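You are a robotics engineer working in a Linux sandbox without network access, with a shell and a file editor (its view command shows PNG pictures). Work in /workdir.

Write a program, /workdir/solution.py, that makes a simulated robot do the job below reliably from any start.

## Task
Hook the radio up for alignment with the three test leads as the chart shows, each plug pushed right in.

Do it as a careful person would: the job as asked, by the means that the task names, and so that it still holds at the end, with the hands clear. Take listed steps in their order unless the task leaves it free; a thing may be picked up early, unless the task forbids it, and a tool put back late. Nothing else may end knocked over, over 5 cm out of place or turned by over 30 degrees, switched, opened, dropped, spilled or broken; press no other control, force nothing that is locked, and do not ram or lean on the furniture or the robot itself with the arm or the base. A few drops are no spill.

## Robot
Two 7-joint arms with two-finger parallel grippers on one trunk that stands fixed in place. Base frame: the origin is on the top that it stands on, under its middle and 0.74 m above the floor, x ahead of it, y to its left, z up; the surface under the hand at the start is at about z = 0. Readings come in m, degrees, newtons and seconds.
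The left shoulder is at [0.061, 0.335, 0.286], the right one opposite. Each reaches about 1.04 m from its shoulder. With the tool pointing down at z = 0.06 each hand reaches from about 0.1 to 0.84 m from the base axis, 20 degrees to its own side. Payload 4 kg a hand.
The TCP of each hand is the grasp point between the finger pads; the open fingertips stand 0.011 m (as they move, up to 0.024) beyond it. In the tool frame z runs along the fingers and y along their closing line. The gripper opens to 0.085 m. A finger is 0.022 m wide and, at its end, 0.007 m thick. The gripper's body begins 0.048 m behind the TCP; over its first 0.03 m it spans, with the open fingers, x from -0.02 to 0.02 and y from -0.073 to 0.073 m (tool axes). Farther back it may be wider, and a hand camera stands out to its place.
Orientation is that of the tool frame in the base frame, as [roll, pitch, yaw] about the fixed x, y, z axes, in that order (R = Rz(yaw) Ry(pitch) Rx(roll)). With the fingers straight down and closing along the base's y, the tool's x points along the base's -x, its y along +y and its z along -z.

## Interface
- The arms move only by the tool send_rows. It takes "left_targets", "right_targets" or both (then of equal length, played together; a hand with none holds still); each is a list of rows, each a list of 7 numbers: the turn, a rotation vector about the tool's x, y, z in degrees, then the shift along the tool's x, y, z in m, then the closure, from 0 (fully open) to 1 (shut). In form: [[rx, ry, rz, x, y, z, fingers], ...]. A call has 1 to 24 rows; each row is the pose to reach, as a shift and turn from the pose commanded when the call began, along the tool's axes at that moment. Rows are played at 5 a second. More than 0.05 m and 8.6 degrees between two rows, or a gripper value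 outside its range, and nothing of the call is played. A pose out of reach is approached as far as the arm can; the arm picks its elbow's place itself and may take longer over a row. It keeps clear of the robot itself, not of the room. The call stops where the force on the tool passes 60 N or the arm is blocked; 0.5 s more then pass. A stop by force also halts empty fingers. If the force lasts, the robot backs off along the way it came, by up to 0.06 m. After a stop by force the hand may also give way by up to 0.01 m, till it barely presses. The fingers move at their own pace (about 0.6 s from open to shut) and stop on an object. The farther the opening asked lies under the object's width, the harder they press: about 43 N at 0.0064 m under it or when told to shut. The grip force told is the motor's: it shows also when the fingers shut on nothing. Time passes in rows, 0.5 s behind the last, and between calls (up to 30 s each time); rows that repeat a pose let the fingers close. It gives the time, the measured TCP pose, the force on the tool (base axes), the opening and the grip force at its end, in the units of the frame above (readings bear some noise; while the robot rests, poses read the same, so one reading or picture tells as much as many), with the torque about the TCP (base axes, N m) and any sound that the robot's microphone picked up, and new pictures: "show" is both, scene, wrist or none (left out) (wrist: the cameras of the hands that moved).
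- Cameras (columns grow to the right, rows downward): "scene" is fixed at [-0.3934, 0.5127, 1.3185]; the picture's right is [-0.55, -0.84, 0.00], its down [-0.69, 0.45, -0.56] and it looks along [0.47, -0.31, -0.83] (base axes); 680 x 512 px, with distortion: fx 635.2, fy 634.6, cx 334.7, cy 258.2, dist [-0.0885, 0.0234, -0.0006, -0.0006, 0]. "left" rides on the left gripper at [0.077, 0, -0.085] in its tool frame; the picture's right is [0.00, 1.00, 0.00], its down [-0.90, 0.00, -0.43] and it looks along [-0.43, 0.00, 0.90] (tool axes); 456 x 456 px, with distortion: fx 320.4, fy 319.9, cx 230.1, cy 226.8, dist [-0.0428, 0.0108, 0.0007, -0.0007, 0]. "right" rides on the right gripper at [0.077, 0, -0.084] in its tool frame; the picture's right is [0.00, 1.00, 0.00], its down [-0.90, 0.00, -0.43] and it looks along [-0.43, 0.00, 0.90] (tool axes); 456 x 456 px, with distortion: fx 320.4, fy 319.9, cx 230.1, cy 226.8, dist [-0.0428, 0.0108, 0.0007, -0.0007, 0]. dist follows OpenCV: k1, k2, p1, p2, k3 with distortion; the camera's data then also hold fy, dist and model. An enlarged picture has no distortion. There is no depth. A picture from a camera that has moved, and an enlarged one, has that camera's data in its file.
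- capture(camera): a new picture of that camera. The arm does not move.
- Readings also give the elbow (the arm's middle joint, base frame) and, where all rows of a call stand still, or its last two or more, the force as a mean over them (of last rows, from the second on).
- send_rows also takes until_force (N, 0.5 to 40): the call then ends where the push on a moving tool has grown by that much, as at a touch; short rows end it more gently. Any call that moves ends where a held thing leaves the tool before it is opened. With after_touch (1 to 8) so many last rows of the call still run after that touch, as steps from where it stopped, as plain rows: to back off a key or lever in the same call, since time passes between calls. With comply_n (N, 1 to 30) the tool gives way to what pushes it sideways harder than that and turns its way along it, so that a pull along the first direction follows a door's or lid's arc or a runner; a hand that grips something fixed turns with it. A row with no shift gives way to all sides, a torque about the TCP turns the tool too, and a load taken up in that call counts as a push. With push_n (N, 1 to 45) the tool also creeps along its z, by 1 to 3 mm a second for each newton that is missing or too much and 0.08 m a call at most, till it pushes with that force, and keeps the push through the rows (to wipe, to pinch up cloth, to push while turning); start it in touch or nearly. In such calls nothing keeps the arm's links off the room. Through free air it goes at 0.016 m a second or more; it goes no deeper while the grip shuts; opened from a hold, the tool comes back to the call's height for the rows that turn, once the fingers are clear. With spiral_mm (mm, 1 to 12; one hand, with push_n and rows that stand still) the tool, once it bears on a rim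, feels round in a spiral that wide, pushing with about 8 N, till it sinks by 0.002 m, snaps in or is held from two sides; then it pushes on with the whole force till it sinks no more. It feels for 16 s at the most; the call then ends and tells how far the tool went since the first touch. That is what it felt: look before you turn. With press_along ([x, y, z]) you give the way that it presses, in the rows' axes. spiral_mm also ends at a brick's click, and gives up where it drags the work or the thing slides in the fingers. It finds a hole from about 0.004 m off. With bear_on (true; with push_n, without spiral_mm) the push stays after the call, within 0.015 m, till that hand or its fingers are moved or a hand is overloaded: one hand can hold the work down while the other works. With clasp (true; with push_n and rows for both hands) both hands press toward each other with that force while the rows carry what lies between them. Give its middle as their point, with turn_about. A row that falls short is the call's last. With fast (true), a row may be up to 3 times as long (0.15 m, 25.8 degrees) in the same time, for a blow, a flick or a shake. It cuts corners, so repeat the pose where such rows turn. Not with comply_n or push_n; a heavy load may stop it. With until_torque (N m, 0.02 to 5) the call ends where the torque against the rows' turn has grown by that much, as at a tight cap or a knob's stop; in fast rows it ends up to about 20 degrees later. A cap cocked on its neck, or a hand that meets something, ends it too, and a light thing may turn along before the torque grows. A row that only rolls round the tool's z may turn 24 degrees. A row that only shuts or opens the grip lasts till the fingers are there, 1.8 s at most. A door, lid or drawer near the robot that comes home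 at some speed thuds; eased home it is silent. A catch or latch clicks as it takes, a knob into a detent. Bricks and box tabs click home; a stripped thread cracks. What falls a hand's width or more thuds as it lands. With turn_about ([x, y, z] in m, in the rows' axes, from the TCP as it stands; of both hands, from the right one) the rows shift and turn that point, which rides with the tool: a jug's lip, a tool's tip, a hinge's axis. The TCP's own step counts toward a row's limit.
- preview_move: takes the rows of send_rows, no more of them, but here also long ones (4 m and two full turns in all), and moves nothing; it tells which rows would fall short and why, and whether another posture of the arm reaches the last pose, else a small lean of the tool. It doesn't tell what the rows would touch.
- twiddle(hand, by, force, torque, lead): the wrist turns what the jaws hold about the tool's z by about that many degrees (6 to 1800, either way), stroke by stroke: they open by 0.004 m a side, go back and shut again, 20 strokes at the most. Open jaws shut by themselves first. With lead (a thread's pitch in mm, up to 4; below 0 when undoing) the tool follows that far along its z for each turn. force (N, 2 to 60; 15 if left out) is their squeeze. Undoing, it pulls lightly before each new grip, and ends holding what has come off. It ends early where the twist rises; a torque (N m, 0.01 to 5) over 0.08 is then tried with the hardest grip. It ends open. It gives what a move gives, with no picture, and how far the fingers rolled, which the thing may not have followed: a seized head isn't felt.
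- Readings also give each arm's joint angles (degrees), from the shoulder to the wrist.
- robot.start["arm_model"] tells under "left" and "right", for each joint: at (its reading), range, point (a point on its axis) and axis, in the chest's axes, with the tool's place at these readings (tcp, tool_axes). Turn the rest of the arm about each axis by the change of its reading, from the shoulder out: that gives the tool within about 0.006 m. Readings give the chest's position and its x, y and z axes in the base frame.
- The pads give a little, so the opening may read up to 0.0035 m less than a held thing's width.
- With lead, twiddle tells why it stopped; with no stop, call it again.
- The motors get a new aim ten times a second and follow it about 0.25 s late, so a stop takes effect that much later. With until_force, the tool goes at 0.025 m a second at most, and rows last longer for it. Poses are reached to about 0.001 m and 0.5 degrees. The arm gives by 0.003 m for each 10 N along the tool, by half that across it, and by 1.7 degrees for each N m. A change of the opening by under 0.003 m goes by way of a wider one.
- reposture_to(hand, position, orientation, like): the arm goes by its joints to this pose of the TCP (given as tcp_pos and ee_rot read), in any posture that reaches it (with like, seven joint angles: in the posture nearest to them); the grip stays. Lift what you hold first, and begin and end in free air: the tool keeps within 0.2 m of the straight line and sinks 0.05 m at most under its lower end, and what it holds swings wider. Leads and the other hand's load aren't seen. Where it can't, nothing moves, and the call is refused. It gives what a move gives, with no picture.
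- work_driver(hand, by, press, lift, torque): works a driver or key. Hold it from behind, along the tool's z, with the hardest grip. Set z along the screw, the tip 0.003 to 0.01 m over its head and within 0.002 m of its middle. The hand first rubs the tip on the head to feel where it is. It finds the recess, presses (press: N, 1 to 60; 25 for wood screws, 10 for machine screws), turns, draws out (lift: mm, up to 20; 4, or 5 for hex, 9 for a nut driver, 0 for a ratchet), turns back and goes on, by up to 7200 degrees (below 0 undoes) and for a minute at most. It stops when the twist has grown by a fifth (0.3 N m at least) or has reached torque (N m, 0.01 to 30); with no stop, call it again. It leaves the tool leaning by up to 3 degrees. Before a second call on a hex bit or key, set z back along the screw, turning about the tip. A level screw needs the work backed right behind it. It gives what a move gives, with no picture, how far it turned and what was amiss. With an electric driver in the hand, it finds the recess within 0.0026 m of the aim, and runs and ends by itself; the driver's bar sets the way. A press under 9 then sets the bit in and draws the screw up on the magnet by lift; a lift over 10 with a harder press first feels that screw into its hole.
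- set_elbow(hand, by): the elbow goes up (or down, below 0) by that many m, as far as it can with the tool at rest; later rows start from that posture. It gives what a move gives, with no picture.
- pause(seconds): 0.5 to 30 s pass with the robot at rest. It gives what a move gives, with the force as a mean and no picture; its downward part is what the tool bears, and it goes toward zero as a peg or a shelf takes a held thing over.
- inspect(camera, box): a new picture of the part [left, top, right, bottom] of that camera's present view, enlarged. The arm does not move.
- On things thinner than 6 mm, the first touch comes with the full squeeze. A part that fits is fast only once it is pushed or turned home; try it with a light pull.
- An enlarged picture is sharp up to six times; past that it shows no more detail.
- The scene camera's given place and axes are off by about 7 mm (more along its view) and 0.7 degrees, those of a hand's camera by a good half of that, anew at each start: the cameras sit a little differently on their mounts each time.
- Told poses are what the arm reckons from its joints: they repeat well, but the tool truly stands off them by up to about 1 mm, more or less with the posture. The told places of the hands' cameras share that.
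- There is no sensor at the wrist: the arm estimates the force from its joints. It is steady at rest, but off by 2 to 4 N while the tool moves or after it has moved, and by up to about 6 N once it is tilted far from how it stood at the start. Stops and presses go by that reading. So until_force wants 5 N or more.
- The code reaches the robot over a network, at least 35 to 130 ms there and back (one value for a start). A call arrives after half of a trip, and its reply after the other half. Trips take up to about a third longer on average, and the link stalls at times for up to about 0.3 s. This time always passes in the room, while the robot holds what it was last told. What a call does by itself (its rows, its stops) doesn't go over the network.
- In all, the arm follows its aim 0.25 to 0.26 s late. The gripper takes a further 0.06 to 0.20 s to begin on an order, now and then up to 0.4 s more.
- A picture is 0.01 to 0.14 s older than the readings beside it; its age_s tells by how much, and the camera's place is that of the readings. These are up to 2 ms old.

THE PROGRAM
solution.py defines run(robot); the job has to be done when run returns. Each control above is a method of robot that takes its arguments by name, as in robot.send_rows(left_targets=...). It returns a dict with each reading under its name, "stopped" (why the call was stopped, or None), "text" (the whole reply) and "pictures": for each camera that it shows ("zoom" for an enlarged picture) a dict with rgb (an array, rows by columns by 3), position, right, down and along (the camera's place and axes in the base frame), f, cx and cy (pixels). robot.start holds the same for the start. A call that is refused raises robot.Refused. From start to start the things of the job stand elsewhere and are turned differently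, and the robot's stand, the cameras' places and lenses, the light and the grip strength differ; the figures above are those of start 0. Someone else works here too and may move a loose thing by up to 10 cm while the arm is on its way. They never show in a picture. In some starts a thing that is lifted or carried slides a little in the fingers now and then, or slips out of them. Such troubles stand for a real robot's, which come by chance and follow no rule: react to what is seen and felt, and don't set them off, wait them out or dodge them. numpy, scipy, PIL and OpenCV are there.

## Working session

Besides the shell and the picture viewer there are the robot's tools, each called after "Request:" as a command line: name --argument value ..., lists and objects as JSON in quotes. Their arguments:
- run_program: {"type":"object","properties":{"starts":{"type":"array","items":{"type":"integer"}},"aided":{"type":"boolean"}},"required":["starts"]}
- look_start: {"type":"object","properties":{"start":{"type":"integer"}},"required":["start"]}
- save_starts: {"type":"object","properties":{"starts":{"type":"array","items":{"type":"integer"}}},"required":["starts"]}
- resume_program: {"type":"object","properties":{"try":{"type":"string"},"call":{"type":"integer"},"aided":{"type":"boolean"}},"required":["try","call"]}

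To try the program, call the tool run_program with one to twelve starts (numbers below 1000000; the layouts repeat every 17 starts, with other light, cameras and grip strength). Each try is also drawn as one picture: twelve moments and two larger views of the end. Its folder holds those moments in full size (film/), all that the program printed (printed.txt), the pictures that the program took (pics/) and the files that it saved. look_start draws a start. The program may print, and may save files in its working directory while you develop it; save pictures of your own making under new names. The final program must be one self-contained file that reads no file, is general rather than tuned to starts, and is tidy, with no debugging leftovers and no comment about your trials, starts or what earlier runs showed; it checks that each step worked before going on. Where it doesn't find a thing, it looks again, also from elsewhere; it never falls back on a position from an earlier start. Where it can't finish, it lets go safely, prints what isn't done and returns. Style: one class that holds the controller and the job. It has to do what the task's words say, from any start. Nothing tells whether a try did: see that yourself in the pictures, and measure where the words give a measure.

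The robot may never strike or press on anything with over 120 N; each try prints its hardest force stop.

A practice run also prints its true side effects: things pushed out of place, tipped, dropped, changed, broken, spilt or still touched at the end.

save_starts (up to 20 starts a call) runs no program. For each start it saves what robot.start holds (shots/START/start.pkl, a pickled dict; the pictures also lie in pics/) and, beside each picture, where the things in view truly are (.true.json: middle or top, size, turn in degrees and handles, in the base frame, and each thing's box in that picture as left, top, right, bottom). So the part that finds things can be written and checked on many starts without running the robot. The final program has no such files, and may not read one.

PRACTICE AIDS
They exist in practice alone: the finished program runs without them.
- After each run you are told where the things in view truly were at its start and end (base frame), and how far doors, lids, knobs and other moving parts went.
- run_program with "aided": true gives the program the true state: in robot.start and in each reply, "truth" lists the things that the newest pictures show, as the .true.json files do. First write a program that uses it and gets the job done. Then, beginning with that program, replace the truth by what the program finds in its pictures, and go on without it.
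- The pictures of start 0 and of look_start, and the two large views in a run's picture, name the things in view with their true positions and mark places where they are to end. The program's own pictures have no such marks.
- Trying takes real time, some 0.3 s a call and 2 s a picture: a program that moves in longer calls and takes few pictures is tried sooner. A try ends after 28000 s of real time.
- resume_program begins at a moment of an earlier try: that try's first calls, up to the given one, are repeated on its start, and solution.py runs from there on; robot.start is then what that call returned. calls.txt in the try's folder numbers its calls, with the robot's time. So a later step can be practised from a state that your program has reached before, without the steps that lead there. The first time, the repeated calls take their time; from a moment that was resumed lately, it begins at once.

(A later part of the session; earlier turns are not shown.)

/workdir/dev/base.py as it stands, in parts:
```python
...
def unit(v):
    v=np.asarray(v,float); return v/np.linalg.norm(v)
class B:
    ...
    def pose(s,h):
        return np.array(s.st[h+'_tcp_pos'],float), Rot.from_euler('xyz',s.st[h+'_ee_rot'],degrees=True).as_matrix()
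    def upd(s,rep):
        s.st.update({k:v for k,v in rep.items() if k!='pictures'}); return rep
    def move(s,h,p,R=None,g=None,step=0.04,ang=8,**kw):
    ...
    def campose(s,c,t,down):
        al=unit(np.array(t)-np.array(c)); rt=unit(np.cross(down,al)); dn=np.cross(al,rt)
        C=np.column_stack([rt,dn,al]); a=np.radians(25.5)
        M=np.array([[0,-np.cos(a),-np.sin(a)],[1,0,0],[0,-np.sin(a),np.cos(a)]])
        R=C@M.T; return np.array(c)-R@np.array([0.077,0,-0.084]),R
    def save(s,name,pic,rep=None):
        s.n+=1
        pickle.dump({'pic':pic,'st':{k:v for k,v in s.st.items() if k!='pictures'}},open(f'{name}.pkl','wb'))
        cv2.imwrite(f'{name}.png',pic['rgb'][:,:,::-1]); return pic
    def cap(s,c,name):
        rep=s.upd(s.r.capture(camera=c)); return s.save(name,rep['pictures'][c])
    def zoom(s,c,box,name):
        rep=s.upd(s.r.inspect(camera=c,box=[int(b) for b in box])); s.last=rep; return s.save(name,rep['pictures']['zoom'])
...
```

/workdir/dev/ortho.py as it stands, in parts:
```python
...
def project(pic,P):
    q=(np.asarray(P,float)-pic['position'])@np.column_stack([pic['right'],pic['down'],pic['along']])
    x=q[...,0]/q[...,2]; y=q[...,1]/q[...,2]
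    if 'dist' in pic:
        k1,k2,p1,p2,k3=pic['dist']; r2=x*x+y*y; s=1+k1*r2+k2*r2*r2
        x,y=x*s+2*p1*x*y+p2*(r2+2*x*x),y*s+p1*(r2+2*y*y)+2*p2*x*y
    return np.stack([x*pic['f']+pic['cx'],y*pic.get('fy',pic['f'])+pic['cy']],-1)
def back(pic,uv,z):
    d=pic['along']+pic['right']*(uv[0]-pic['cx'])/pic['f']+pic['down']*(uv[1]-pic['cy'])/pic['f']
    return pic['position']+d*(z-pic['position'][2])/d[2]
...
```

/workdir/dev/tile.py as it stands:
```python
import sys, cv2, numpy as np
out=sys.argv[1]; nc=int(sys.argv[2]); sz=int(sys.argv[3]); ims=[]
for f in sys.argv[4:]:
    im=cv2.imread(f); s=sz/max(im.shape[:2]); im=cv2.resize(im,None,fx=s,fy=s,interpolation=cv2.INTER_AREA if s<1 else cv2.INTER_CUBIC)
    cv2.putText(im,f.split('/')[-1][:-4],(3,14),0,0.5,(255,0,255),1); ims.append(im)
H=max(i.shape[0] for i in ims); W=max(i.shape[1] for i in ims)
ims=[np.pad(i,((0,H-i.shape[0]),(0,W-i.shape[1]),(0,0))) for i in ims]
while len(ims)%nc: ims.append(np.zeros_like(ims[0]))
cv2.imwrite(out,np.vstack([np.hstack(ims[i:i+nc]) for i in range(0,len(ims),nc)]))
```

View /workdir/dev/v.png

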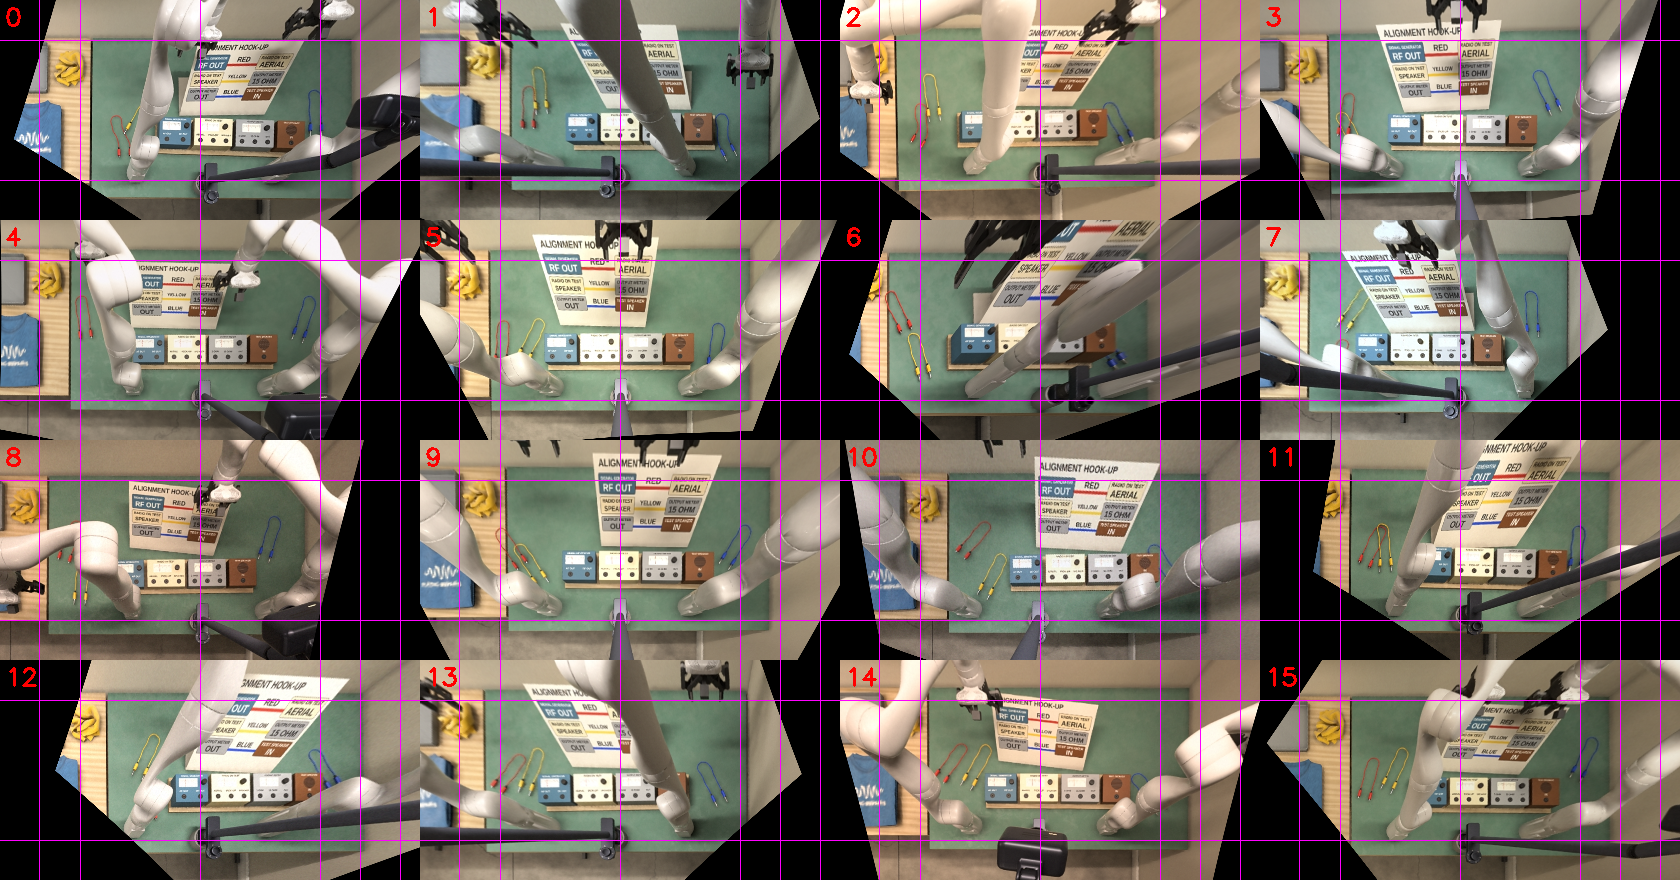

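```bash
cd /workdir; cat >> dev/base.py <<'E'
def rod(a,t):
    K=np.array([[0,-a[2],a[1]],[a[2],0,-a[0]],[-a[1],a[0],0]]); return np.eye(3)+np.sin(t)*K+(1-np.cos(t))*K@K
class Arm:
    def __init__(s,start,h):
        m=start['arm_model'][h]; o=np.array(start['chest position'])
        s.at=np.array(m['at']); s.rng=np.array(m['range']); s.pt=np.array(m['point'])+o; s.ax=np.array([unit(a) for a in m['axis']])
        s.tcp=np.array(m['tcp'])+o; s.R=np.array(m['tool_axes']).T
    def fk(s,q):
        R=np.eye(3); t=np.zeros(3); P=[];A=[]
        for i in range(7):
            P.append(R@s.pt[i]+t); A.append(R@s.ax[i]); Ri=rod(s.ax[i],np.radians(q[i]-s.at[i]))
            t=t+R@(s.pt[i]-Ri@s.pt[i]); R=R@Ri
        return R@s.tcp+t,R@s.R,np.array(P),np.array(A)
    def ik(s,p,R,q):
        q=np.array(q,float)
        for it in range(100):
            p1,R1,P,A=s.fk(q); e=np.r_[p-p1,0.3*Rot.from_matrix(R@R1.T).as_rotvec()]
            if np.linalg.norm(e)<1e-4: return q
            J=np.vstack([np.cross(A,p1-P).T,0.3*A.T]); dq=np.degrees(J.T@np.linalg.solve(J@J.T+1e-4*np.eye(6),e))
            q=np.clip(q+dq*min(1,15/np.abs(dq).max()),s.rng[:,0],s.rng[:,1])
        return None
def graspR(yaw,tilt):
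    d=np.array([np.cos(np.radians(yaw)),np.sin(np.radians(yaw)),0]); t=np.radians(tilt); U=np.array([0,0,1.])
    z=d*np.sin(t)-U*np.cos(t); x=d*np.cos(t)+U*np.sin(t); return np.column_stack([x,np.cross(z,x),z])
def upR(az,beta):
    h=np.array([np.cos(np.radians(az)),np.sin(np.radians(az)),0]); b=np.radians(beta); U=np.array([0,0,1.])
    z=-h*np.sin(b)-U*np.cos(b); x=h*np.cos(b)-U*np.sin(b); return np.column_stack([x,np.cross(z,x),z])
E
cat > dev/t.py <<'E'
import sys; sys.path.insert(0,'dev')
from base import *; from ortho import *
s=pickle.load(open('shots/0/start.pkl','rb')); a=Arm(s,'left')
for n in ['a_leads','b_board']:
    st=pickle.load(open(f'runs/003_start0/{n}.pkl','rb'))['st']; p,R,P,A=a.fk(st['left_joint angles']); print(p.round(4),st['left_tcp_pos'],Rot.from_matrix(R).as_euler('xyz',degrees=True).round(1),st['left_ee_rot'])
q=[-25.8, 21.6, -25.4, 112.7, 9.5, 73.8, 175.2]
for q0 in ([-25.8, 21.6, -25.4, 112.7, 9.5, 73.8, 175.2],[-25.8, 21.6, 25.4, 112.7, 9.5, 73.8, -175.2],[-25, 21.6, 0, 112.7, 0, 73.8, 170],[-25, 21.6, 0, 112.7, 0, 73.8, -170]):
    r=a.ik(np.array([0.18,0.415,0.023]),graspR(182,55),q0); print(None if r is None else r.round(0))
for az in (0,45,90,135,180):
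  for z in (0.3,0.55):
    r=a.ik(np.array([0.33,0.33,z]),upR(az,35),[0,0,0,100,0,70,az*.9]); print(az,z,None if r is None else r.round(0))
def und(pic,uv):
    K=np.array([[pic['f'],0,pic['cx']],[0,pic['fy'],pic['cy']],[0,0,1]]); return cv2.undistortPoints(np.array([[uv]],float),K,pic['dist'],P=K)[0,0]
for i,uvs in [(3,[(507,435),(514,510)]),(9,[(479,372),(497,510)]),(14,[(515,405),(527,510)])]:
    p=pickle.load(open(f'shots/{i}/start.pkl','rb'))['pictures']['scene']; print(i,[back(p,und(p,uv),-.74).round(3) for uv in uvs])
E
python3 dev/t.py; grep -E "^(3|9|14) |test board" dev/layouts.txt | cut -c1-50
```

```text
[0.2941 0.3701 0.1908] [0.2941, 0.3702, 0.1907] [179.9 -25.6 179.9] [-180.0, -25.7, -180.0]
[0.2391 0.0694 0.2235] [0.2389, 0.0696, 0.2232] [ 179.6  -21.9 -180. ] [179.5, -22.0, -179.9]
[-24.  59. -14. 117.  21.  64. 169.]
[  -9.   57.    7.  117.    7.   60. -172.]
[-19.  58.  -7. 117.  17.  62. 175.]
[ -11.   57.    4.  117.    9.   60. -175.]
0 0.3 [  0.  22.   1.  91.   0. 102.   0.]
0 0.55 None
45 0.3 [ -9.  18.  12.  97. -17.  98. -21.]
45 0.55 None
90 0.3 [-12.   6.  24. 113. -30.  85. -45.]
90 0.55 None
135 0.3 [ 81. -61.  42. 130.  40.  66. 175.]
135 0.55 [ 91. -46.  27.  84.  32. 100. 175.]
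180 0.3 [  5. -29.   2. 138.   4.  37. 175.]
180 0.55 [  9. -27.   3.  90.   5.  82. 175.]
3 [array([-0.024, -0.649, -0.74 ]), array([-0.277, -0.659, -0.74 ])]
9 [array([-0.012, -0.739, -0.74 ]), array([-0.596, -0.714, -0.74 ])]
14 [array([-0.004, -0.735, -0.74 ]), array([-0.392, -0.74 , -0.74 ])]
     test board [0.232, -0.113, 0.006] [0.7, 0.17,
     test board [0.23, 0.055, 0.006] [0.7, 0.17, 0
3 cam [-0.0947  0.0071  0.7977] 375.1 (512, 680, 3
     test board [0.227, -0.01, 0.006] [0.7, 0.17, 
     test board [0.23, -0.009, 0.006] [0.7, 0.17, 
     test board [0.225, 0.007, 0.006] [0.7, 0.17, 
     test board [0.235, 0.117, 0.006] [0.7, 0.17, 
     test board [0.23, 0.12, 0.006] [0.7, 0.17, 0.
     test board [0.227, 0.078, 0.006] [0.7, 0.17, 
9 cam [-9.520e-02 -4.000e-04  7.969e-01] 288.7 (51
     test board [0.23, -0.083, 0.006] [0.7, 0.17, 
     test board [0.233, -0.106, 0.006] [0.7, 0.17,
14 cam [-0.1428 -0.013   1.202 ] 473.0 (512, 680, 
     test board [0.236, -0.086, 0.006] [0.7, 0.17,
```

```bash
cd /workdir; cat > dev/e2.py <<'E'
def run(robot):
    b=B(robot)
    X=np.array([1.,0,0]); U=np.array([0,0,1.])
    b.move('right',[0.3,-0.15,0.4])
    b.move('right',*b.campose([0.25,-0.15,0.42],[0.3,0.37,0.25],U)); b.cap('right','r0')
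    b.move('left',[0.3,0.3,0.3])
    yaw=150; d=np.array([np.cos(np.radians(yaw)),np.sin(np.radians(yaw)),0])
    R=graspR(yaw,55); corner=np.array([0.282,0.374,0.001])-d*0.013
    p=corner-R@np.array([-0.011,0,0.024])
    b.move('left',p+U*0.1,R,g=0.55); b.cap('left','l0')
    b.move('left',p+U*0.02,R,step=0.02); b.cap('left','l1')
    b.move('left',p,R,step=0.005); b.move('left',p,R); b.cap('left','l2')
    rep=b.move('left',p,R,g=1); print(rep['text']); b.cap('left','l3')
    b.move('left',p+U*0.1,R,step=0.02); b.cap('left','l4'); b.zoom('left',[150,190,310,350],'l4z'); b.cap('right','r1')
    b.move('left',p+U*0.25,R,step=0.02); b.cap('right','r2')
    b.move('left',[0.2,0.37,0.40],R,step=0.02); b.cap('right','r3')
    b.move('left',[0.15,0.37,0.52],R,step=0.02); b.cap('right','r4'); b.cap('left','l5')
    for k in range(14):
        rep=b.upd(robot.capture(camera='right')); print(b.st['time'],[(t['centre'],t.get('tilt'),t.get('yaw')) for t in rep['truth'] if t['name']=='yellow plug'])
        if k>5: b.upd(robot.pause(seconds=0.7))
    b.cap('scene','s')
E
cat dev/base.py dev/e2.py > solution.py
```

```text
(no output)
```

Request:
run_program --starts '[0]' --aided true

```text
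start 0: the program ran to its end; ended at 35 s after 47 calls; force stops 0; side effects: tr yellow a is still touched; picture: runs/004_start0/film.png
truly, at the start (base frame, m): red test lead middle [0.27, 0.414, 0.003]; red plug middle [0.16, 0.415, 0.007], turned -88.0 degrees; red plug middle [0.162, 0.36, 0.007], turned -88.0 degrees; yellow test lead middle [0.376, 0.29, 0.003]; yellow plug middle [0.282, 0.374, 0.007], turned -120.0 degrees; yellow plug middle [0.254, 0.326, 0.007], turned -119.0 degrees; blue test lead middle [0.402, -0.556, 0.003]; blue plug middle [0.279, -0.527, 0.007], turned -91.0 degrees; blue plug middle [0.278, -0.582, 0.007], turned -91.0 degrees; signal generator middle [0.239, 0.155, 0.046], turned -91.0 degrees; hook-up chart middle [0.446, -0.091, 0.133], turned -89.0 degrees; portable radio middle [0.234, -0.025, 0.046], turned -91.0 degrees; output meter middle [0.229, -0.22, 0.046], turned -91.0 degrees; test board middle [0.232, -0.113, 0.006], turned -91.0 degrees; test speaker middle [0.225, -0.39, 0.04], turned -91.0 degrees
truly, at the end (base frame, m): red test lead middle [0.27, 0.414, 0.003]; red plug middle [0.16, 0.415, 0.007], turned -88.0 degrees; red plug middle [0.162, 0.36, 0.007], turned -88.0 degrees; yellow test lead middle [0.319, 0.335, 0.183]; yellow plug middle [0.225, 0.378, 0.324], turned -120.0 degrees; yellow plug middle [0.243, 0.32, 0.018], turned 24.0 degrees; blue test lead middle [0.402, -0.556, 0.003]; blue plug middle [0.279, -0.527, 0.007], turned -91.0 degrees; blue plug middle [0.278, -0.582, 0.007], turned -91.0 degrees; signal generator middle [0.239, 0.155, 0.046], turned -91.0 degrees; portable radio middle [0.234, -0.025, 0.046], turned -91.0 degrees; hook-up chart middle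 [0.446, -0.091, 0.133], turned -89.0 degrees; output meter middle [0.229, -0.22, 0.046], turned -91.0 degrees; test board middle [0.232, -0.113, 0.006], turned -91.0 degrees
 [1.9, -0.9, 0.1] w 0.014 q [155.8, -78.5, 123.2, 101.1, 50.3, 100.3, 146.1] t 18.1
time: 18.1
left_tcp_pos: [0.3053, 0.3615, 0.0241]
left_ee_rot: [179.8, -54.7, 150.2]
left_ft_force: [1.9, -0.9, 0.1]
left_ft_torque: [-0.23, 0.28, -0.07]
left_width: 0.014
left_finger_force: 42.8
left_joint angles: [155.8, -78.5, 123.2, 101.1, 50.3, 100.3, 146.1]
left_elbow: [0.4411, 0.4851, 0.3751]
right_tcp_pos: [0.2609, -0.0369, 0.4179]
right_ee_rot: [179.7, 46.7, -95.7]
right_ft_force: [1.2, 1.1, -0.1]
right_ft_torque: [-0.21, 0.35, 0.03]
right_width: 0.0851
right_finger_force: 0.0
right_joint angles: [124.8, -45.9, 41.9, 118.0, 32.2, 51.8, 175.4]
right_elbow: [0.237, -0.5722, 0.5819]
left joints allow a turn about the tool's z of: [40.0, -340.0]
chest position: [-0.0001, -0.0, 0.2859]
chest axes: [[1.0, 0.0, 0.0], [0.0, 1.0, 0.0], [0.0, 0.0, 1.0]]
move left [0.3048 0.3608 0.1238] err [-0.2  0.6  0.2] 0.26 F [3.0, -1.1, -4.0] w 0.014 q [153.8, -67.5, 117.4, 102.5, 40.9, 107.0, 148.2] t 19.7
move left [0.3048 0.3608 0.2738] err [ 0.3 -0.6 -0.7] 0.18 F [2.1, -0.1, -2.1] w 0.014 q [153.9, -46.3, 118.9, 96.6, 28.0, 117.5, 161.6] t 22.0
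move left [0.2  0.37 0.4 ] err [ 49.2  -4.9 -60.8] 0.16 F [1.1, -1.0, -3.6] w 0.014 q [153.7, -28.4, 127.5, 101.5, 20.8, 117.6, 175.2] t 23.6
move left [0.15 0.37 0.52] err [  97.7   -5.3 -179.8] 0.16 F [3.8, 0.9, -3.5] w 0.014 q [153.5, -28.1, 127.3, 101.7, 20.6, 117.6, 175.2] t 24.4
24.4 [([0.225, 0.378, 0.324], 95, -120.0), ([0.243, 0.32, 0.018], 63, 24.0)]
24.4 [([0.225, 0.378, 0.324], 95, -120.0), ([0.243, 0.32, 0.018], 63, 24.0)]
24.4 [([0.225, 0.378, 0.324], 95, -120.0), ([0.243, 0.32, 0.018], 63, 24.0)]
24.4 [([0.225, 0.378, 0.324], 95, -120.0), ([0.243, 0.32, 0.018], 63, 24.0)]
24.4 [([0.225, 0.378, 0.324], 95, -120.0), ([0.243, 0.32, 0.018], 63, 24.0)]
24.4 [([0.225, 0.378, 0.324], 95, -120.0), ([0.243, 0.32, 0.018], 63, 24.0)]
24.4 [([0.225, 0.378, 0.324], 95, -120.0), ([0.243, 0.32, 0.018], 63, 24.0)]
26.2 [([0.225, 0.378, 0.324], 95, -120.0), ([0.243, 0.32, 0.018], 63, 24.0)]
27.5 [([0.225, 0.378, 0.324], 95, -120.0), ([0.243, 0.32, 0.018], 63, 24.0)]
28.8 [([0.225, 0.378, 0.324], 95, -120.0), ([0.243, 0.32, 0.018], 63, 24.0)]
30.1 [([0.225, 0.378, 0.324], 95, -120.0), ([0.243, 0.32, 0.018], 63, 24.0)]
31.4 [([0.225, 0.378, 0.324], 95, -120.0), ([0.243, 0.32, 0.018], 63, 24.0)]
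32.7 [([0.225, 0.378, 0.324], 95, -120.0), ([0.243, 0.32, 0.018], 63, 24.0)]
34.0 [([0.225, 0.378, 0.324], 95, -120.0), ([0.243, 0.32, 0.018], 63, 24.0)]
```

```bash
cd /workdir/runs/004_start0; head -8 printed.txt | cut -c1-200; python3 /workdir/dev/tile.py /workdir/dev/v.png 3 456 l1.png l3.png l4z.png r0.png r3.png s.png
```

```text
move right [ 0.3  -0.15  0.4 ] err [-0.4 -0.2 -0.1] 0.1 F [2.3, -1.0, 1.6] w 0.0851 q [-17.1, -1.4, -51.4, 90.3, -1.0, 90.5, 145.7] t 1.5
move right [ 0.2609 -0.0366  0.418 ] err [-0.3 -0.  -0.4] 0.41 F [1.2, 1.0, -0.7] w 0.0851 q [125.1, -46.0, 42.1, 118.0, 32.2, 51.8, 175.5] t 5.2
move left [0.3 0.3 0.3] err [ 0.  -0.2 -0.1] 0.22 F [0.8, 0.2, -1.9] w 0.0851 q [-4.9, -7.9, -9.9, 115.0, -1.5, 72.7, 175.5] t 7.0
move left [0.3048 0.3608 0.1238] err [-0.5  0.5 -0.2] 0.61 F [0.5, -0.9, -1.2] w 0.0388 q [154.2, -67.7, 117.6, 102.4, 40.9, 107.2, 147.8] t 12.8
move left [0.3048 0.3608 0.0438] err [ 1.  -0.1  0.2] 0.27 F [2.2, -0.6, -1.4] w 0.0388 q [155.7, -76.1, 122.4, 101.6, 48.3, 101.3, 146.6] t 14.4
move left [0.3048 0.3608 0.0238] err [-0.1 -0.3  0.1] 0.46 F [2.1, -0.7, -0.3] w 0.0388 q [155.7, -78.6, 123.1, 101.1, 50.1, 100.3, 146.5] t 16.0
move left [0.3048 0.3608 0.0238] err [-0.1 -0.3 -0.1] 0.27 F [2.2, 0.1, -0.8] w 0.0388 q [156.1, -78.7, 123.4, 100.8, 50.1, 100.5, 146.1] t 16.8
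move left [0.3048 0.3608 0.0238] err [0.5 0.7 0.3] 0.32 F [1.9, -0.9, 0.1] w 0.014 q [155.8, -78.5, 123.2, 101.1, 50.3, 100.3, 146.1] t 18.1
```

View /workdir/dev/v.png

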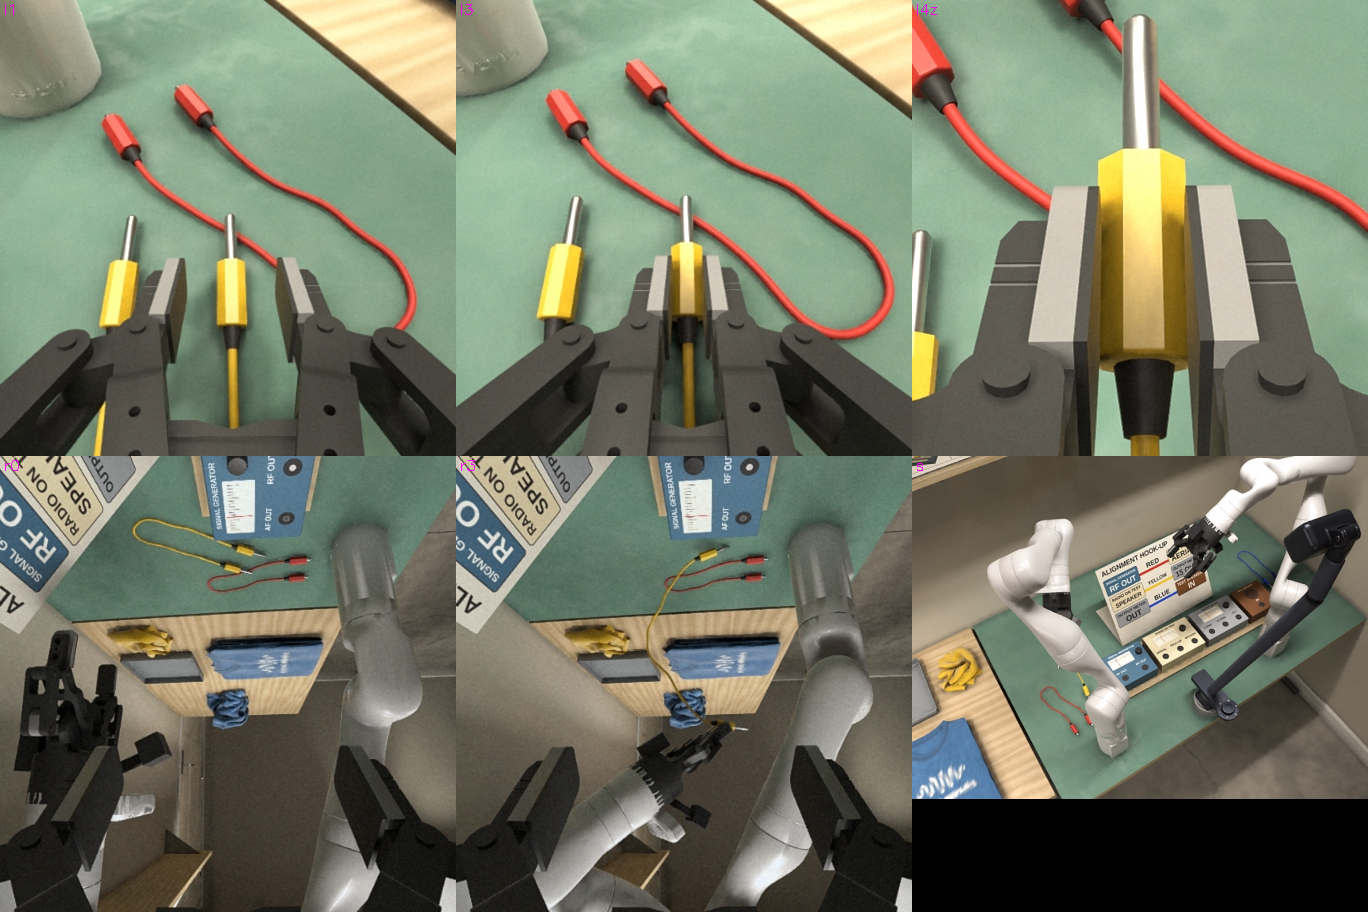

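```bash
cd /workdir; cat > dev/t.py <<'E'
import sys; sys.path.insert(0,'dev')
from base import *; from ortho import *
def ray(pic,uv):
    K=np.array([[pic['f'],0,pic['cx']],[0,pic['fy'],pic['cy']],[0,0,1]]); x,y=cv2.undistortPoints(np.array([[uv]],float),K,pic['dist'])[0,0]
    return pic['position'],unit(pic['along']+x*pic['right']+y*pic['down'])
S=lambda i,c='scene':pickle.load(open(f'shots/{i}/start.pkl','rb'))['pictures'][c]
A=[];b=[]
for i,uvs in [(15,[(0,181),(243,0)]),(0,[(0,47),(110,0)]),(7,[(550,0),(679,38)])]:
    for uv in uvs:
        o,d=ray(S(i),uv); n=unit([d[2],-d[0]]); A.append(n); b.append(n@o[[0,2]]); print(i,[ (o+d*(x-o[0])/d[0]).round(3) for x in (.45,.5,.55)])
print(np.linalg.lstsq(np.array(A),np.array(b),rcond=None)[:2])
p=pickle.load(open('runs/004_start0/r0.pkl','rb'))['pic']; o,d=ray(p,(208,397)); print([ (o+d*(x-o[0])/d[0]).round(3) for x in (.45,.5,.55)])
o,d=ray(p,(170,455)); print([ (o+d*(x-o[0])/d[0]).round(3) for x in (.45,.5,.55)])
p=S(3)
for uv,z in [((230,105),.265),((437,115),.265),((241,234),0.004),((417,243),0.004)]:
    o,d=ray(p,uv); print('chart',(o+d*(z-o[2])/d[2]).round(3))
# gripper side outline
d_=pickle.load(open('runs/004_start0/r0.pkl','rb')); p=d_['pic']; st=d_['st']
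P=np.array(st['left_tcp_pos']); R=Rot.from_euler('xyz',st['left_ee_rot'],degrees=True).as_matrix()
def tooview(p,P,R,ax):
    Z,X=np.meshgrid(np.arange(-.36,.04,.0005),np.arange(-.12,.13,.0005),indexing='ij')
    pts=P+Z[...,None]*R[:,2]+X[...,None]*R[:,ax]
    uv=project(p,pts).astype(np.float32); im=cv2.remap(p['rgb'],uv[...,0],uv[...,1],cv2.INTER_CUBIC)[:,:,::-1]
    im=(255*(im/255.)**.6).astype(np.uint8).copy()
    for z in np.arange(-.35,.04,.05): r=int((z+.36)/.0005); cv2.line(im,(0,r),(500,r),(255,0,255),1); cv2.putText(im,'%.2f'%z,(0,r),0,.4,(0,0,255))
    for x in np.arange(-.1,.13,.05): c=int((x+.12)/.0005); cv2.line(im,(c,0),(c,800),(255,0,255),1)
    return im
ims=[tooview(p,P,R,0)]
s=pickle.load(open('shots/6/start.pkl','rb'))
ims.append(tooview(s['pictures']['scene'],np.array(s['right_tcp_pos']),Rot.from_euler('xyz',s['right_ee_rot'],degrees=True).as_matrix(),0))
ims.append(tooview(s['pictures']['scene'],np.array(s['left_tcp_pos']),Rot.from_euler('xyz',s['left_ee_rot'],degrees=True).as_matrix(),1))
cv2.imwrite('dev/v.png',cv2.resize(np.hstack(ims),None,fx=.7,fy=.7,interpolation=cv2.INTER_AREA))
E
python3 dev/t.py
```

```text
15 [array([0.45 , 0.572, 0.75 ]), array([0.5  , 0.562, 0.71 ]), array([0.55 , 0.552, 0.669])]
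15 [array([0.45 , 0.069, 0.788]), array([0.5  , 0.023, 0.75 ]), array([ 0.55 , -0.022,  0.712])]
0 [array([0.45 , 0.507, 0.787]), array([0.5  , 0.507, 0.755]), array([0.55 , 0.507, 0.724])]
0 [array([0.45 , 0.344, 0.796]), array([0.5  , 0.334, 0.765]), array([0.55 , 0.324, 0.734])]
7 [array([ 0.45 , -0.079,  0.765]), array([ 0.5  , -0.059,  0.746]), array([ 0.55 , -0.039,  0.727])]
7 [array([ 0.45 , -0.262,  0.774]), array([ 0.5  , -0.254,  0.756]), array([ 0.55 , -0.247,  0.738])]
(array([0.45903757, 0.77146023]), array([0.0009623]))
[array([0.45 , 1.135, 0.656]), array([0.5  , 1.456, 0.716]), array([0.55 , 1.777, 0.775])]
[array([0.45 , 0.621, 0.676]), array([0.5  , 0.814, 0.74 ]), array([0.55 , 1.006, 0.804])]
chart [0.486 0.283 0.265]
chart [ 0.503 -0.134  0.265]
chart [0.333 0.284 0.004]
chart [ 0.354 -0.145  0.004]
```

View /workdir/dev/v.png

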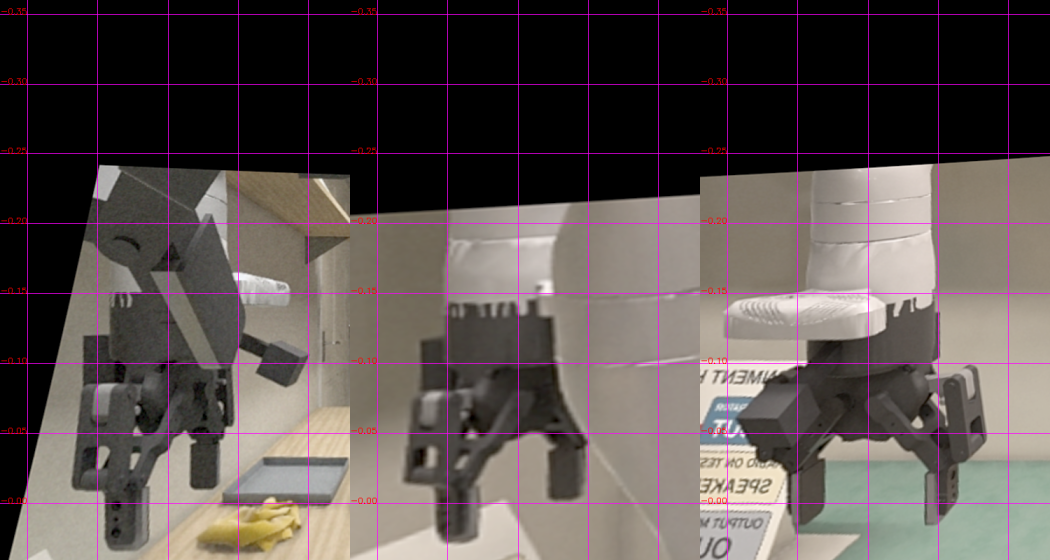

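```bash
cd /workdir; cat > dev/p1_head.py <<'E'
"""Hooks the radio up for alignment with the three test leads."""
import cv2
import numpy as np
from scipy.optimize import least_squares
from scipy.spatial.transform import Rotation

HANDS = ("left", "right")
OTHER = {"left": "right", "right": "left"}
SIDE = {"left": 1.0, "right": -1.0}
AHEAD, LEFT, UP = np.eye(3)


def unit(v):
    v = np.asarray(v, float)
    return v / np.maximum(np.linalg.norm(v, axis=-1, keepdims=True), 1e-12)


def norm(v):
    return np.linalg.norm(v, axis=-1)


def turn(rotvec):
    """Rotation matrix of a rotation vector in radians."""
    return Rotation.from_rotvec(rotvec).as_matrix()


def heading(degrees):
    """Level unit vector that is turned by that much from straight ahead."""
    return np.array([np.cos(np.radians(degrees)), np.sin(np.radians(degrees)), 0.0])


def slanted_axes(along, side, slant):
    """Tool axes for a plug that points `along`, with the hand `slant` degrees off its axis toward `side`."""
    side = unit(side - along * (side @ along))
    s, c = np.sin(np.radians(slant)), np.cos(np.radians(slant))
    z, x = along * c - side * s, along * s + side * c
    return np.column_stack([x, np.cross(z, x), z])


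# ---------------------------------------------------------------- arm model

def arm_frames(arm, q):
    """TCP, tool axes, joint places and joint axes for rows of joint angles."""
    q = np.atleast_2d(q)
    angle = np.radians(q - arm["at"])[:, :, None, None]
    steps = np.eye(3) + np.sin(angle) * arm["cross"] + (1 - np.cos(angle)) * (arm["cross"] @ arm["cross"])
    axes = np.broadcast_to(np.eye(3), (len(q), 3, 3))
    place = np.broadcast_to(arm["point"][0], (len(q), 3))
    places, pivots = [], []
    for i in range(7):
        places.append(place)
        pivots.append(axes @ arm["axis"][i])
        axes = axes @ steps[:, i]
        place = place + axes @ (arm["point"][i + 1] - arm["point"][i])
    return place, axes @ arm["tool"], np.stack(places, 1), np.stack(pivots, 1)


def arm_solve(arm, position, axes, q, rounds=40):
    """Joint angles near each row of q that reach the pose, and which rows got there."""
    q = np.array(np.atleast_2d(q), float)
    for _ in range(rounds):
        tcp, tool, places, pivots = arm_frames(arm, q)
        twist = Rotation.from_matrix(axes @ tool.transpose(0, 2, 1)).as_rotvec()
        error = np.hstack([position - tcp, 0.3 * twist])
        reached = norm(error) < 2e-4
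        if reached.all():
            break
        jt = np.concatenate([np.cross(pivots, tcp[:, None] - places), 0.3 * pivots], 2)
        pull = np.linalg.solve(jt.transpose(0, 2, 1) @ jt + 1e-4 * np.eye(6), error[..., None])
        step = np.degrees(jt @ pull)[..., 0]
        q += step * np.minimum(1, 25 / (np.abs(step).max(1, keepdims=True) + 1e-9))
    return q, reached


def joint_room(arm, q):
    """Degrees that are left to the nearest joint limit."""
    return np.minimum(q - arm["range"][:, 0], arm["range"][:, 1] - q).min(-1)


def read_arm(start, hand):
    model = start["arm_model"][hand]
    axis = unit(model["axis"])
    u, _, vt = np.linalg.svd(np.array(model["tool_axes"]).T)
    return {"at": np.array(model["at"]), "range": np.array(model["range"]), "axis": axis, "tool": u @ vt,
            "point": np.vstack([model["point"], model["tcp"]]) + start["chest position"],
            "cross": np.cross(np.eye(3), axis[:, None])}
E
cat > dev/e3.py <<'E'
def postures(arm,p,R,n=80):
    rng=np.random.default_rng(0)
    q,ok=arm_solve(arm,p,R,rng.uniform(arm['range'][:,0],arm['range'][:,1],(n,7)))
    q=q[ok]
    q=np.vstack([q,q*[1,-1,1,1,1,1,1]+[180,0,180,0,0,0,0]]); q=np.vstack([q,q*[1,1,1,1,1,-1,1]+[0,0,0,0,180,0,180]])
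    q,ok=arm_solve(arm,p,R,q,8); q=(q[ok]+180)%360-180
    return q[joint_room(arm,q)>10]
def run(robot):
    b=B(robot); U=UP
    arms={h:read_arm(robot.start,h) for h in HANDS}
    def rp(h,p,R,q=None):
        q0=np.array(b.st[h+'_joint angles']); t0=b.st['time']
        if q is None:
            Q=postures(arms[h],np.array(p),R)
            el=arm_frames(arms[h],Q)[2][:,3]
            q=Q[np.argmin(norm(Q-q0)*.2-np.minimum(joint_room(arms[h],Q),25)*2-300*el[:,2])]
        try:
            rep=b.upd(robot.reposture_to(hand=h,position=[float(x) for x in p],orientation=Rot.from_matrix(R).as_euler('xyz',degrees=True).tolist(),like=q.tolist()))
            p1,R1=b.pose(h)
            print('rp',h,q0.round(0),'->',q.round(1),'dq',(b.st[h+'_joint angles']-q).round(1),'err',((p1-p)*1000).round(1),'dt',round(b.st['time']-t0,1),rep['stopped'],[l for l in rep['text'].split('\n') if not l.startswith(('left','right','chest','time'))])
        except robot.Refused as e: print('REFUSED',h,q0,q.round(0),e)
    def rq(h,q):
        p,R,_,_=arm_frames(arms[h],q); rp(h,p[0],R[0],np.array(q,float))
    rp('right',[0.3,-0.15,0.4],b.pose('right')[1])
    q=np.array(b.st['right_joint angles'])
    rq('right',q+[2,0,0,0,0,0,0]); rq('right',q+[0,0,0,0,0,0,-30]); rq('right',q+[0,0,0,0,0,0,-300])
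    rp('right',*b.campose([0.22,-0.10,0.30],[0.3,0.37,0.2],-U)); b.cap('right','r0')
    yaw=150; d=heading(yaw)
    R=graspR(yaw,55); corner=np.array([0.282,0.374,0.0005])-d*0.013
    p=corner-R@np.array([-0.011,0,0.024])
    b.move('left',[0.42,0.25,0.3])
    rp('left',p+U*0.15,R)
    b.move('left',p+U*0.02,R,step=0.02,g=0.55)
    b.move('left',p,R,step=0.005); b.move('left',p,R)
    b.move('left',p,R,g=1)
    def tr(n=None):
        rep=b.upd(robot.capture(camera='right')); P,RR=b.pose('left')
        if n: b.save(n,rep['pictures']['right'])
        print('   ',b.st['time'],[(t['centre'],t.get('tilt'),t.get('yaw'),(RR.T@(t['centre']-P)).round(3).tolist()) for t in rep['truth'] if t['name']=='yellow plug'])
    tr()
    b.move('left',p+U*0.1,R,step=0.02); tr()
    b.move('left',[0.3,0.33,0.3],graspR(150,20),step=0.02); tr('r1')
    rp('left',[0.3,0.3,0.42],upR(90,35)); tr('r2')
    for k in range(10):
        tr()
        if k>1: b.upd(robot.pause(seconds=0.5))
    tr('r3'); b.cap('scene','s')
    rp('left',[0.3,0.3,0.45],upR(90,0)); tr('r4')
    for k in range(6):
        tr()
        b.upd(robot.pause(seconds=0.5))
    s=np.array([0.1945,-0.0705,0.08])
    rp('right',*b.campose([0.2,-0.26,0.2],s+U*.05,-U))
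    R=upR(60,35)
    rp('left',[0.24,0.05,0.42],R); tr('r5')
    b.move('left',s+U*0.07-R@np.array([-0.004,0,0.023]),R,step=0.02); tr('r6'); b.cap('left','l6'); b.cap('scene','s2')
E
cat dev/base.py dev/p1_head.py dev/e3.py > solution.py
```

```text
(no output)
```

Request:
run_program --starts '[0]' --aided true

```text
start 0: the program crashed; ended at 19 s after 4 calls; force stops 0; side effects: none; picture: runs/005_start0/film.png
truly, at the start (base frame, m): red test lead middle [0.27, 0.414, 0.003]; red plug middle [0.16, 0.415, 0.007], turned -88.0 degrees; red plug middle [0.162, 0.36, 0.007], turned -88.0 degrees; yellow test lead middle [0.376, 0.29, 0.003]; yellow plug middle [0.282, 0.374, 0.007], turned -120.0 degrees; yellow plug middle [0.254, 0.326, 0.007], turned -119.0 degrees; blue test lead middle [0.402, -0.556, 0.003]; blue plug middle [0.279, -0.527, 0.007], turned -91.0 degrees; blue plug middle [0.278, -0.582, 0.007], turned -91.0 degrees; signal generator middle [0.239, 0.155, 0.046], turned -91.0 degrees; hook-up chart middle [0.446, -0.091, 0.133], turned -89.0 degrees; portable radio middle [0.234, -0.025, 0.046], turned -91.0 degrees; output meter middle [0.229, -0.22, 0.046], turned -91.0 degrees; test board middle [0.232, -0.113, 0.006], turned -91.0 degrees; test speaker middle [0.225, -0.39, 0.04], turned -91.0 degrees
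truly, at the end (base frame, m): red test lead middle [0.27, 0.414, 0.003]; red plug middle [0.16, 0.415, 0.007], turned -88.0 degrees; red plug middle [0.162, 0.36, 0.007], turned -88.0 degrees; yellow test lead middle [0.376, 0.29, 0.003]; yellow plug middle [0.282, 0.374, 0.007], turned -120.0 degrees; yellow plug middle [0.254, 0.326, 0.007], turned -119.0 degrees; blue test lead middle [0.402, -0.556, 0.003]; blue plug middle [0.279, -0.527, 0.007], turned -91.0 degrees; blue plug middle [0.278, -0.582, 0.007], turned -91.0 degrees; signal generator middle [0.239, 0.155, 0.046], turned -91.0 degrees; hook-up chart middle [0.446, -0.091, 0.133], turned -89.0 degrees; portable radio middle [0.234, -0.025, 0.046], turned -91.0 degrees; output meter middle [0.229, -0.22, 0.046], turned -91.0 degrees; test board middle [0.232, -0.113, 0.006], turned -91.0 degrees; test speaker middle [0.225, -0.39, 0.04], turned -91.0 degrees
rp right [-15.  15. -49.  81.  11.  89. 147.] -> [-14.5  -1.2 -49.   90.2  -0.9  90.6 145.4] dq [-2.4 -0.2 -2.3  0.2 -0.1 -0.2  0.3] err [-0.4 -0.2 -0.3] dt 1.5 None []
rp right [-17.  -1. -51.  90.  -1.  90. 146.] -> [-14.9  -1.4 -51.3  90.4  -1.   90.4 145.7] dq [-0.9  0.1 -0.9 -0.1  0.   0.1  0.1] err [0.1 0.4 0.1] dt 0.8 None []
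rp right [-16.  -1. -52.  90.  -1.  90. 146.] -> [-16.9  -1.4 -51.3  90.4  -1.   90.4 115.7] dq [ 0.3  0.2  0.1 -0.1  0.1  0.2 -0.2] err [-0.2  0.3  0. ] dt 2.3 None []
rp right [-17.  -1. -51.  90.  -1.  91. 116.] -> [ -16.9   -1.4  -51.3   90.4   -1.    90.4 -154.3] dq [0.1 0.  0.1 0.  0.  0.  0. ] err [-0.1 -0.2 -0.2] dt 14.2 None []
Traceback (most recent call last):
  File "solution.py", line 186, in run
    rp('right',*b.campose([0.22,-0.10,0.30],[0.3,0.37,0.2],-U)); b.cap('right','r0')
    ~~^^^^^^^^^^^^^^^^^^^^^^^^^^^^^^^^^^^^^^^^^^^^^^^^^^^^^^^^^
  File "solution.py", line 175, in rp
    q=Q[np.argmin(norm(Q-q0)*.2-np.minimum(joint_room(arms[h],Q),25)*2-300*el[:,2])]
        ~~~~~~~~~^^^^^^^^^^^^^^^^^^^^^^^^^^^^^^^^^^^^^^^^^^^^^^^^^^^^^^^^^^^^^^^^^^
ValueError: attempt to get argmin of an empty sequence
```

```bash
cd /workdir; python3 - <<'E'
s=open('dev/e3.py').read()
s=s.replace("    rq('right',q+[2,0,0,0,0,0,0]); rq('right',q+[0,0,0,0,0,0,-30]); rq('right',q+[0,0,0,0,0,0,-300])\n","")
s=s.replace("b.campose([0.22,-0.10,0.30],[0.3,0.37,0.2],-U)","b.campose([0.22,-0.08,0.30],[0.3,0.37,0.15],U)")
s=s.replace("b.campose([0.2,-0.26,0.2],s+U*.05,-U)","b.campose([0.32,-0.28,0.28],s+U*.05,U)")
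open('dev/e3.py','w').write(s)
E
cat dev/base.py dev/p1_head.py dev/e3.py > solution.py; python3 - <<'E'
from solution import *
s=pickle.load(open('shots/0/start.pkl','rb')); arms={h:read_arm(s,h) for h in HANDS}; U=UP
print(len(postures(arms['right'],*B.campose(0,[0.22,-0.08,0.30],[0.3,0.37,0.15],U))),len(postures(arms['right'],*B.campose(0,[0.32,-0.28,0.28],[.19,-.07,.13],U))))
for p,R in [([.3,.36,.17],graspR(150,55)),([.3,.3,.42],upR(90,35)),([.3,.3,.45],upR(90,0)),([.24,.05,.42],upR(60,35))]: print(len(postures(arms['left'],np.array(p),R)))
E
```

```text
104 158
105
138
58
136
```

Request:
run_program --starts '[0]' --aided true

```text
start 0: the program ran to its end; ended at 46 s after 57 calls; force stops 0; side effects: tr yellow a is still touched; picture: runs/006_start0/film.png
truly, at the start (base frame, m): red test lead middle [0.27, 0.414, 0.003]; red plug middle [0.16, 0.415, 0.007], turned -88.0 degrees; red plug middle [0.162, 0.36, 0.007], turned -88.0 degrees; yellow test lead middle [0.376, 0.29, 0.003]; yellow plug middle [0.282, 0.374, 0.007], turned -120.0 degrees; yellow plug middle [0.254, 0.326, 0.007], turned -119.0 degrees; blue test lead middle [0.402, -0.556, 0.003]; blue plug middle [0.279, -0.527, 0.007], turned -91.0 degrees; blue plug middle [0.278, -0.582, 0.007], turned -91.0 degrees; signal generator middle [0.239, 0.155, 0.046], turned -91.0 degrees; hook-up chart middle [0.446, -0.091, 0.133], turned -89.0 degrees; portable radio middle [0.234, -0.025, 0.046], turned -91.0 degrees; output meter middle [0.229, -0.22, 0.046], turned -91.0 degrees; test board middle [0.232, -0.113, 0.006], turned -91.0 degrees; test speaker middle [0.225, -0.39, 0.04], turned -91.0 degrees
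truly, at the end (base frame, m): red test lead middle [0.27, 0.414, 0.003]; red plug middle [0.16, 0.415, 0.007], turned -88.0 degrees; red plug middle [0.162, 0.36, 0.007], turned -88.0 degrees; yellow test lead middle [0.271, -0.053, 0.09]; yellow plug middle [0.194, -0.071, 0.142], turned 150.0 degrees; yellow plug middle [0.337, 0.102, 0.008], turned -20.0 degrees; blue test lead middle [0.402, -0.556, 0.003]; blue plug middle [0.279, -0.527, 0.007], turned -91.0 degrees; blue plug middle [0.278, -0.582, 0.007], turned -91.0 degrees; portable radio middle [0.234, -0.025, 0.046], turned -91.0 degrees; test board middle [0.232, -0.113, 0.006], turned -91.0 degrees; output meter middle [0.229, -0.22, 0.046], turned -91.0 degrees; signal generator middle [0.239, 0.155, 0.046], turned -91.0 degrees; hook-up chart middle [0.446, -0.091, 0.133], turned -89.0 degrees; test speaker middle [0.225, -0.39, 0.04], turned -91.0 degrees
([0.289, 0.335, 0.27], 56, -120.0, [0.002, -0.0, 0.032]), ([0.246, 0.316, 0.013], 72, 35.0, [-0.061, -0.039, 0.282])]
    24.2 [([0.289, 0.335, 0.27], 56, -120.0, [0.002, -0.0, 0.032]), ([0.246, 0.316, 0.013], 72, 35.0, [-0.061, -0.039, 0.282])]
    25.4 [([0.289, 0.335, 0.27], 56, -120.0, [0.002, -0.0, 0.032]), ([0.246, 0.316, 0.013], 72, 35.0, [-0.061, -0.039, 0.282])]
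    26.5 [([0.289, 0.335, 0.27], 56, -120.0, [0.002, -0.0, 0.032]), ([0.246, 0.316, 0.013], 72, 35.0, [-0.061, -0.039, 0.282])]
    27.6 [([0.289, 0.335, 0.27], 56, -120.0, [0.002, -0.0, 0.032]), ([0.246, 0.316, 0.013], 72, 35.0, [-0.061, -0.039, 0.282])]
    28.7 [([0.289, 0.335, 0.27], 56, -120.0, [0.002, -0.0, 0.032]), ([0.246, 0.316, 0.013], 72, 35.0, [-0.061, -0.039, 0.282])]
REFUSED left [-51.2  31.3 -90.7 103.8  26.4  97.9 163.4] [-42. -11. -36.  88.  -7. 101. -85.] it found no way there; nothing moved
    28.7 [([0.289, 0.335, 0.27], 56, -120.0, [0.002, -0.0, 0.032]), ([0.246, 0.316, 0.013], 72, 35.0, [-0.061, -0.039, 0.282])]
    28.7 [([0.289, 0.335, 0.27], 56, -120.0, [0.002, -0.0, 0.032]), ([0.246, 0.316, 0.013], 72, 35.0, [-0.061, -0.039, 0.282])]
    30.0 [([0.289, 0.335, 0.27], 56, -120.0, [0.002, -0.0, 0.032]), ([0.246, 0.316, 0.013], 72, 35.0, [-0.061, -0.039, 0.282])]
    31.1 [([0.289, 0.335, 0.27], 56, -120.0, [0.002, -0.0, 0.032]), ([0.246, 0.316, 0.013], 72, 35.0, [-0.061, -0.039, 0.282])]
    32.2 [([0.289, 0.335, 0.27], 56, -120.0, [0.002, -0.0, 0.032]), ([0.246, 0.316, 0.013], 72, 35.0, [-0.061, -0.039, 0.282])]
    33.4 [([0.289, 0.335, 0.27], 56, -120.0, [0.002, -0.0, 0.032]), ([0.246, 0.316, 0.013], 72, 35.0, [-0.061, -0.039, 0.282])]
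    34.5 [([0.289, 0.335, 0.27], 56, -120.0, [0.002, -0.0, 0.032]), ([0.246, 0.316, 0.013], 72, 35.0, [-0.061, -0.039, 0.282])]
rp right [ -42.   27. -110.  133.   45.   15.  160.] -> [-133.4  -11.  -121.9  120.9  147.2  -80.5  147.4] dq [ 4.5 -1.4  5.8 -0.1 -0.9 -1.2  1.6] err [ 0.1 -0.1  0. ] dt 5.7 None []
REFUSED left [-51.2  31.3 -90.7 103.8  26.4  97.9 163.4] [-49.  -2. -70.  97. 143. -90. 101.] it found no way there; nothing moved
    41.3 [([0.289, 0.335, 0.27], 56, -120.0, [0.002, -0.0, 0.032]), ([0.246, 0.316, 0.013], 72, 35.0, [-0.061, -0.039, 0.282])]
move left [ 0.2027 -0.0562  0.1665] err [ 0.2 -0.1  1.1] 0.14 F [-0.5, 2.2, -2.9] w 0.014 q [-1.6, 77.4, -105.4, 122.9, 73.4, 60.7, 175.7] t 46.2
    46.2 [([0.194, -0.071, 0.142], 1, 150.0, [0.001, -0.0, 0.031]), ([0.337, 0.102, 0.008], 85, -20.0, [0.259, 0.037, 0.013])]
```

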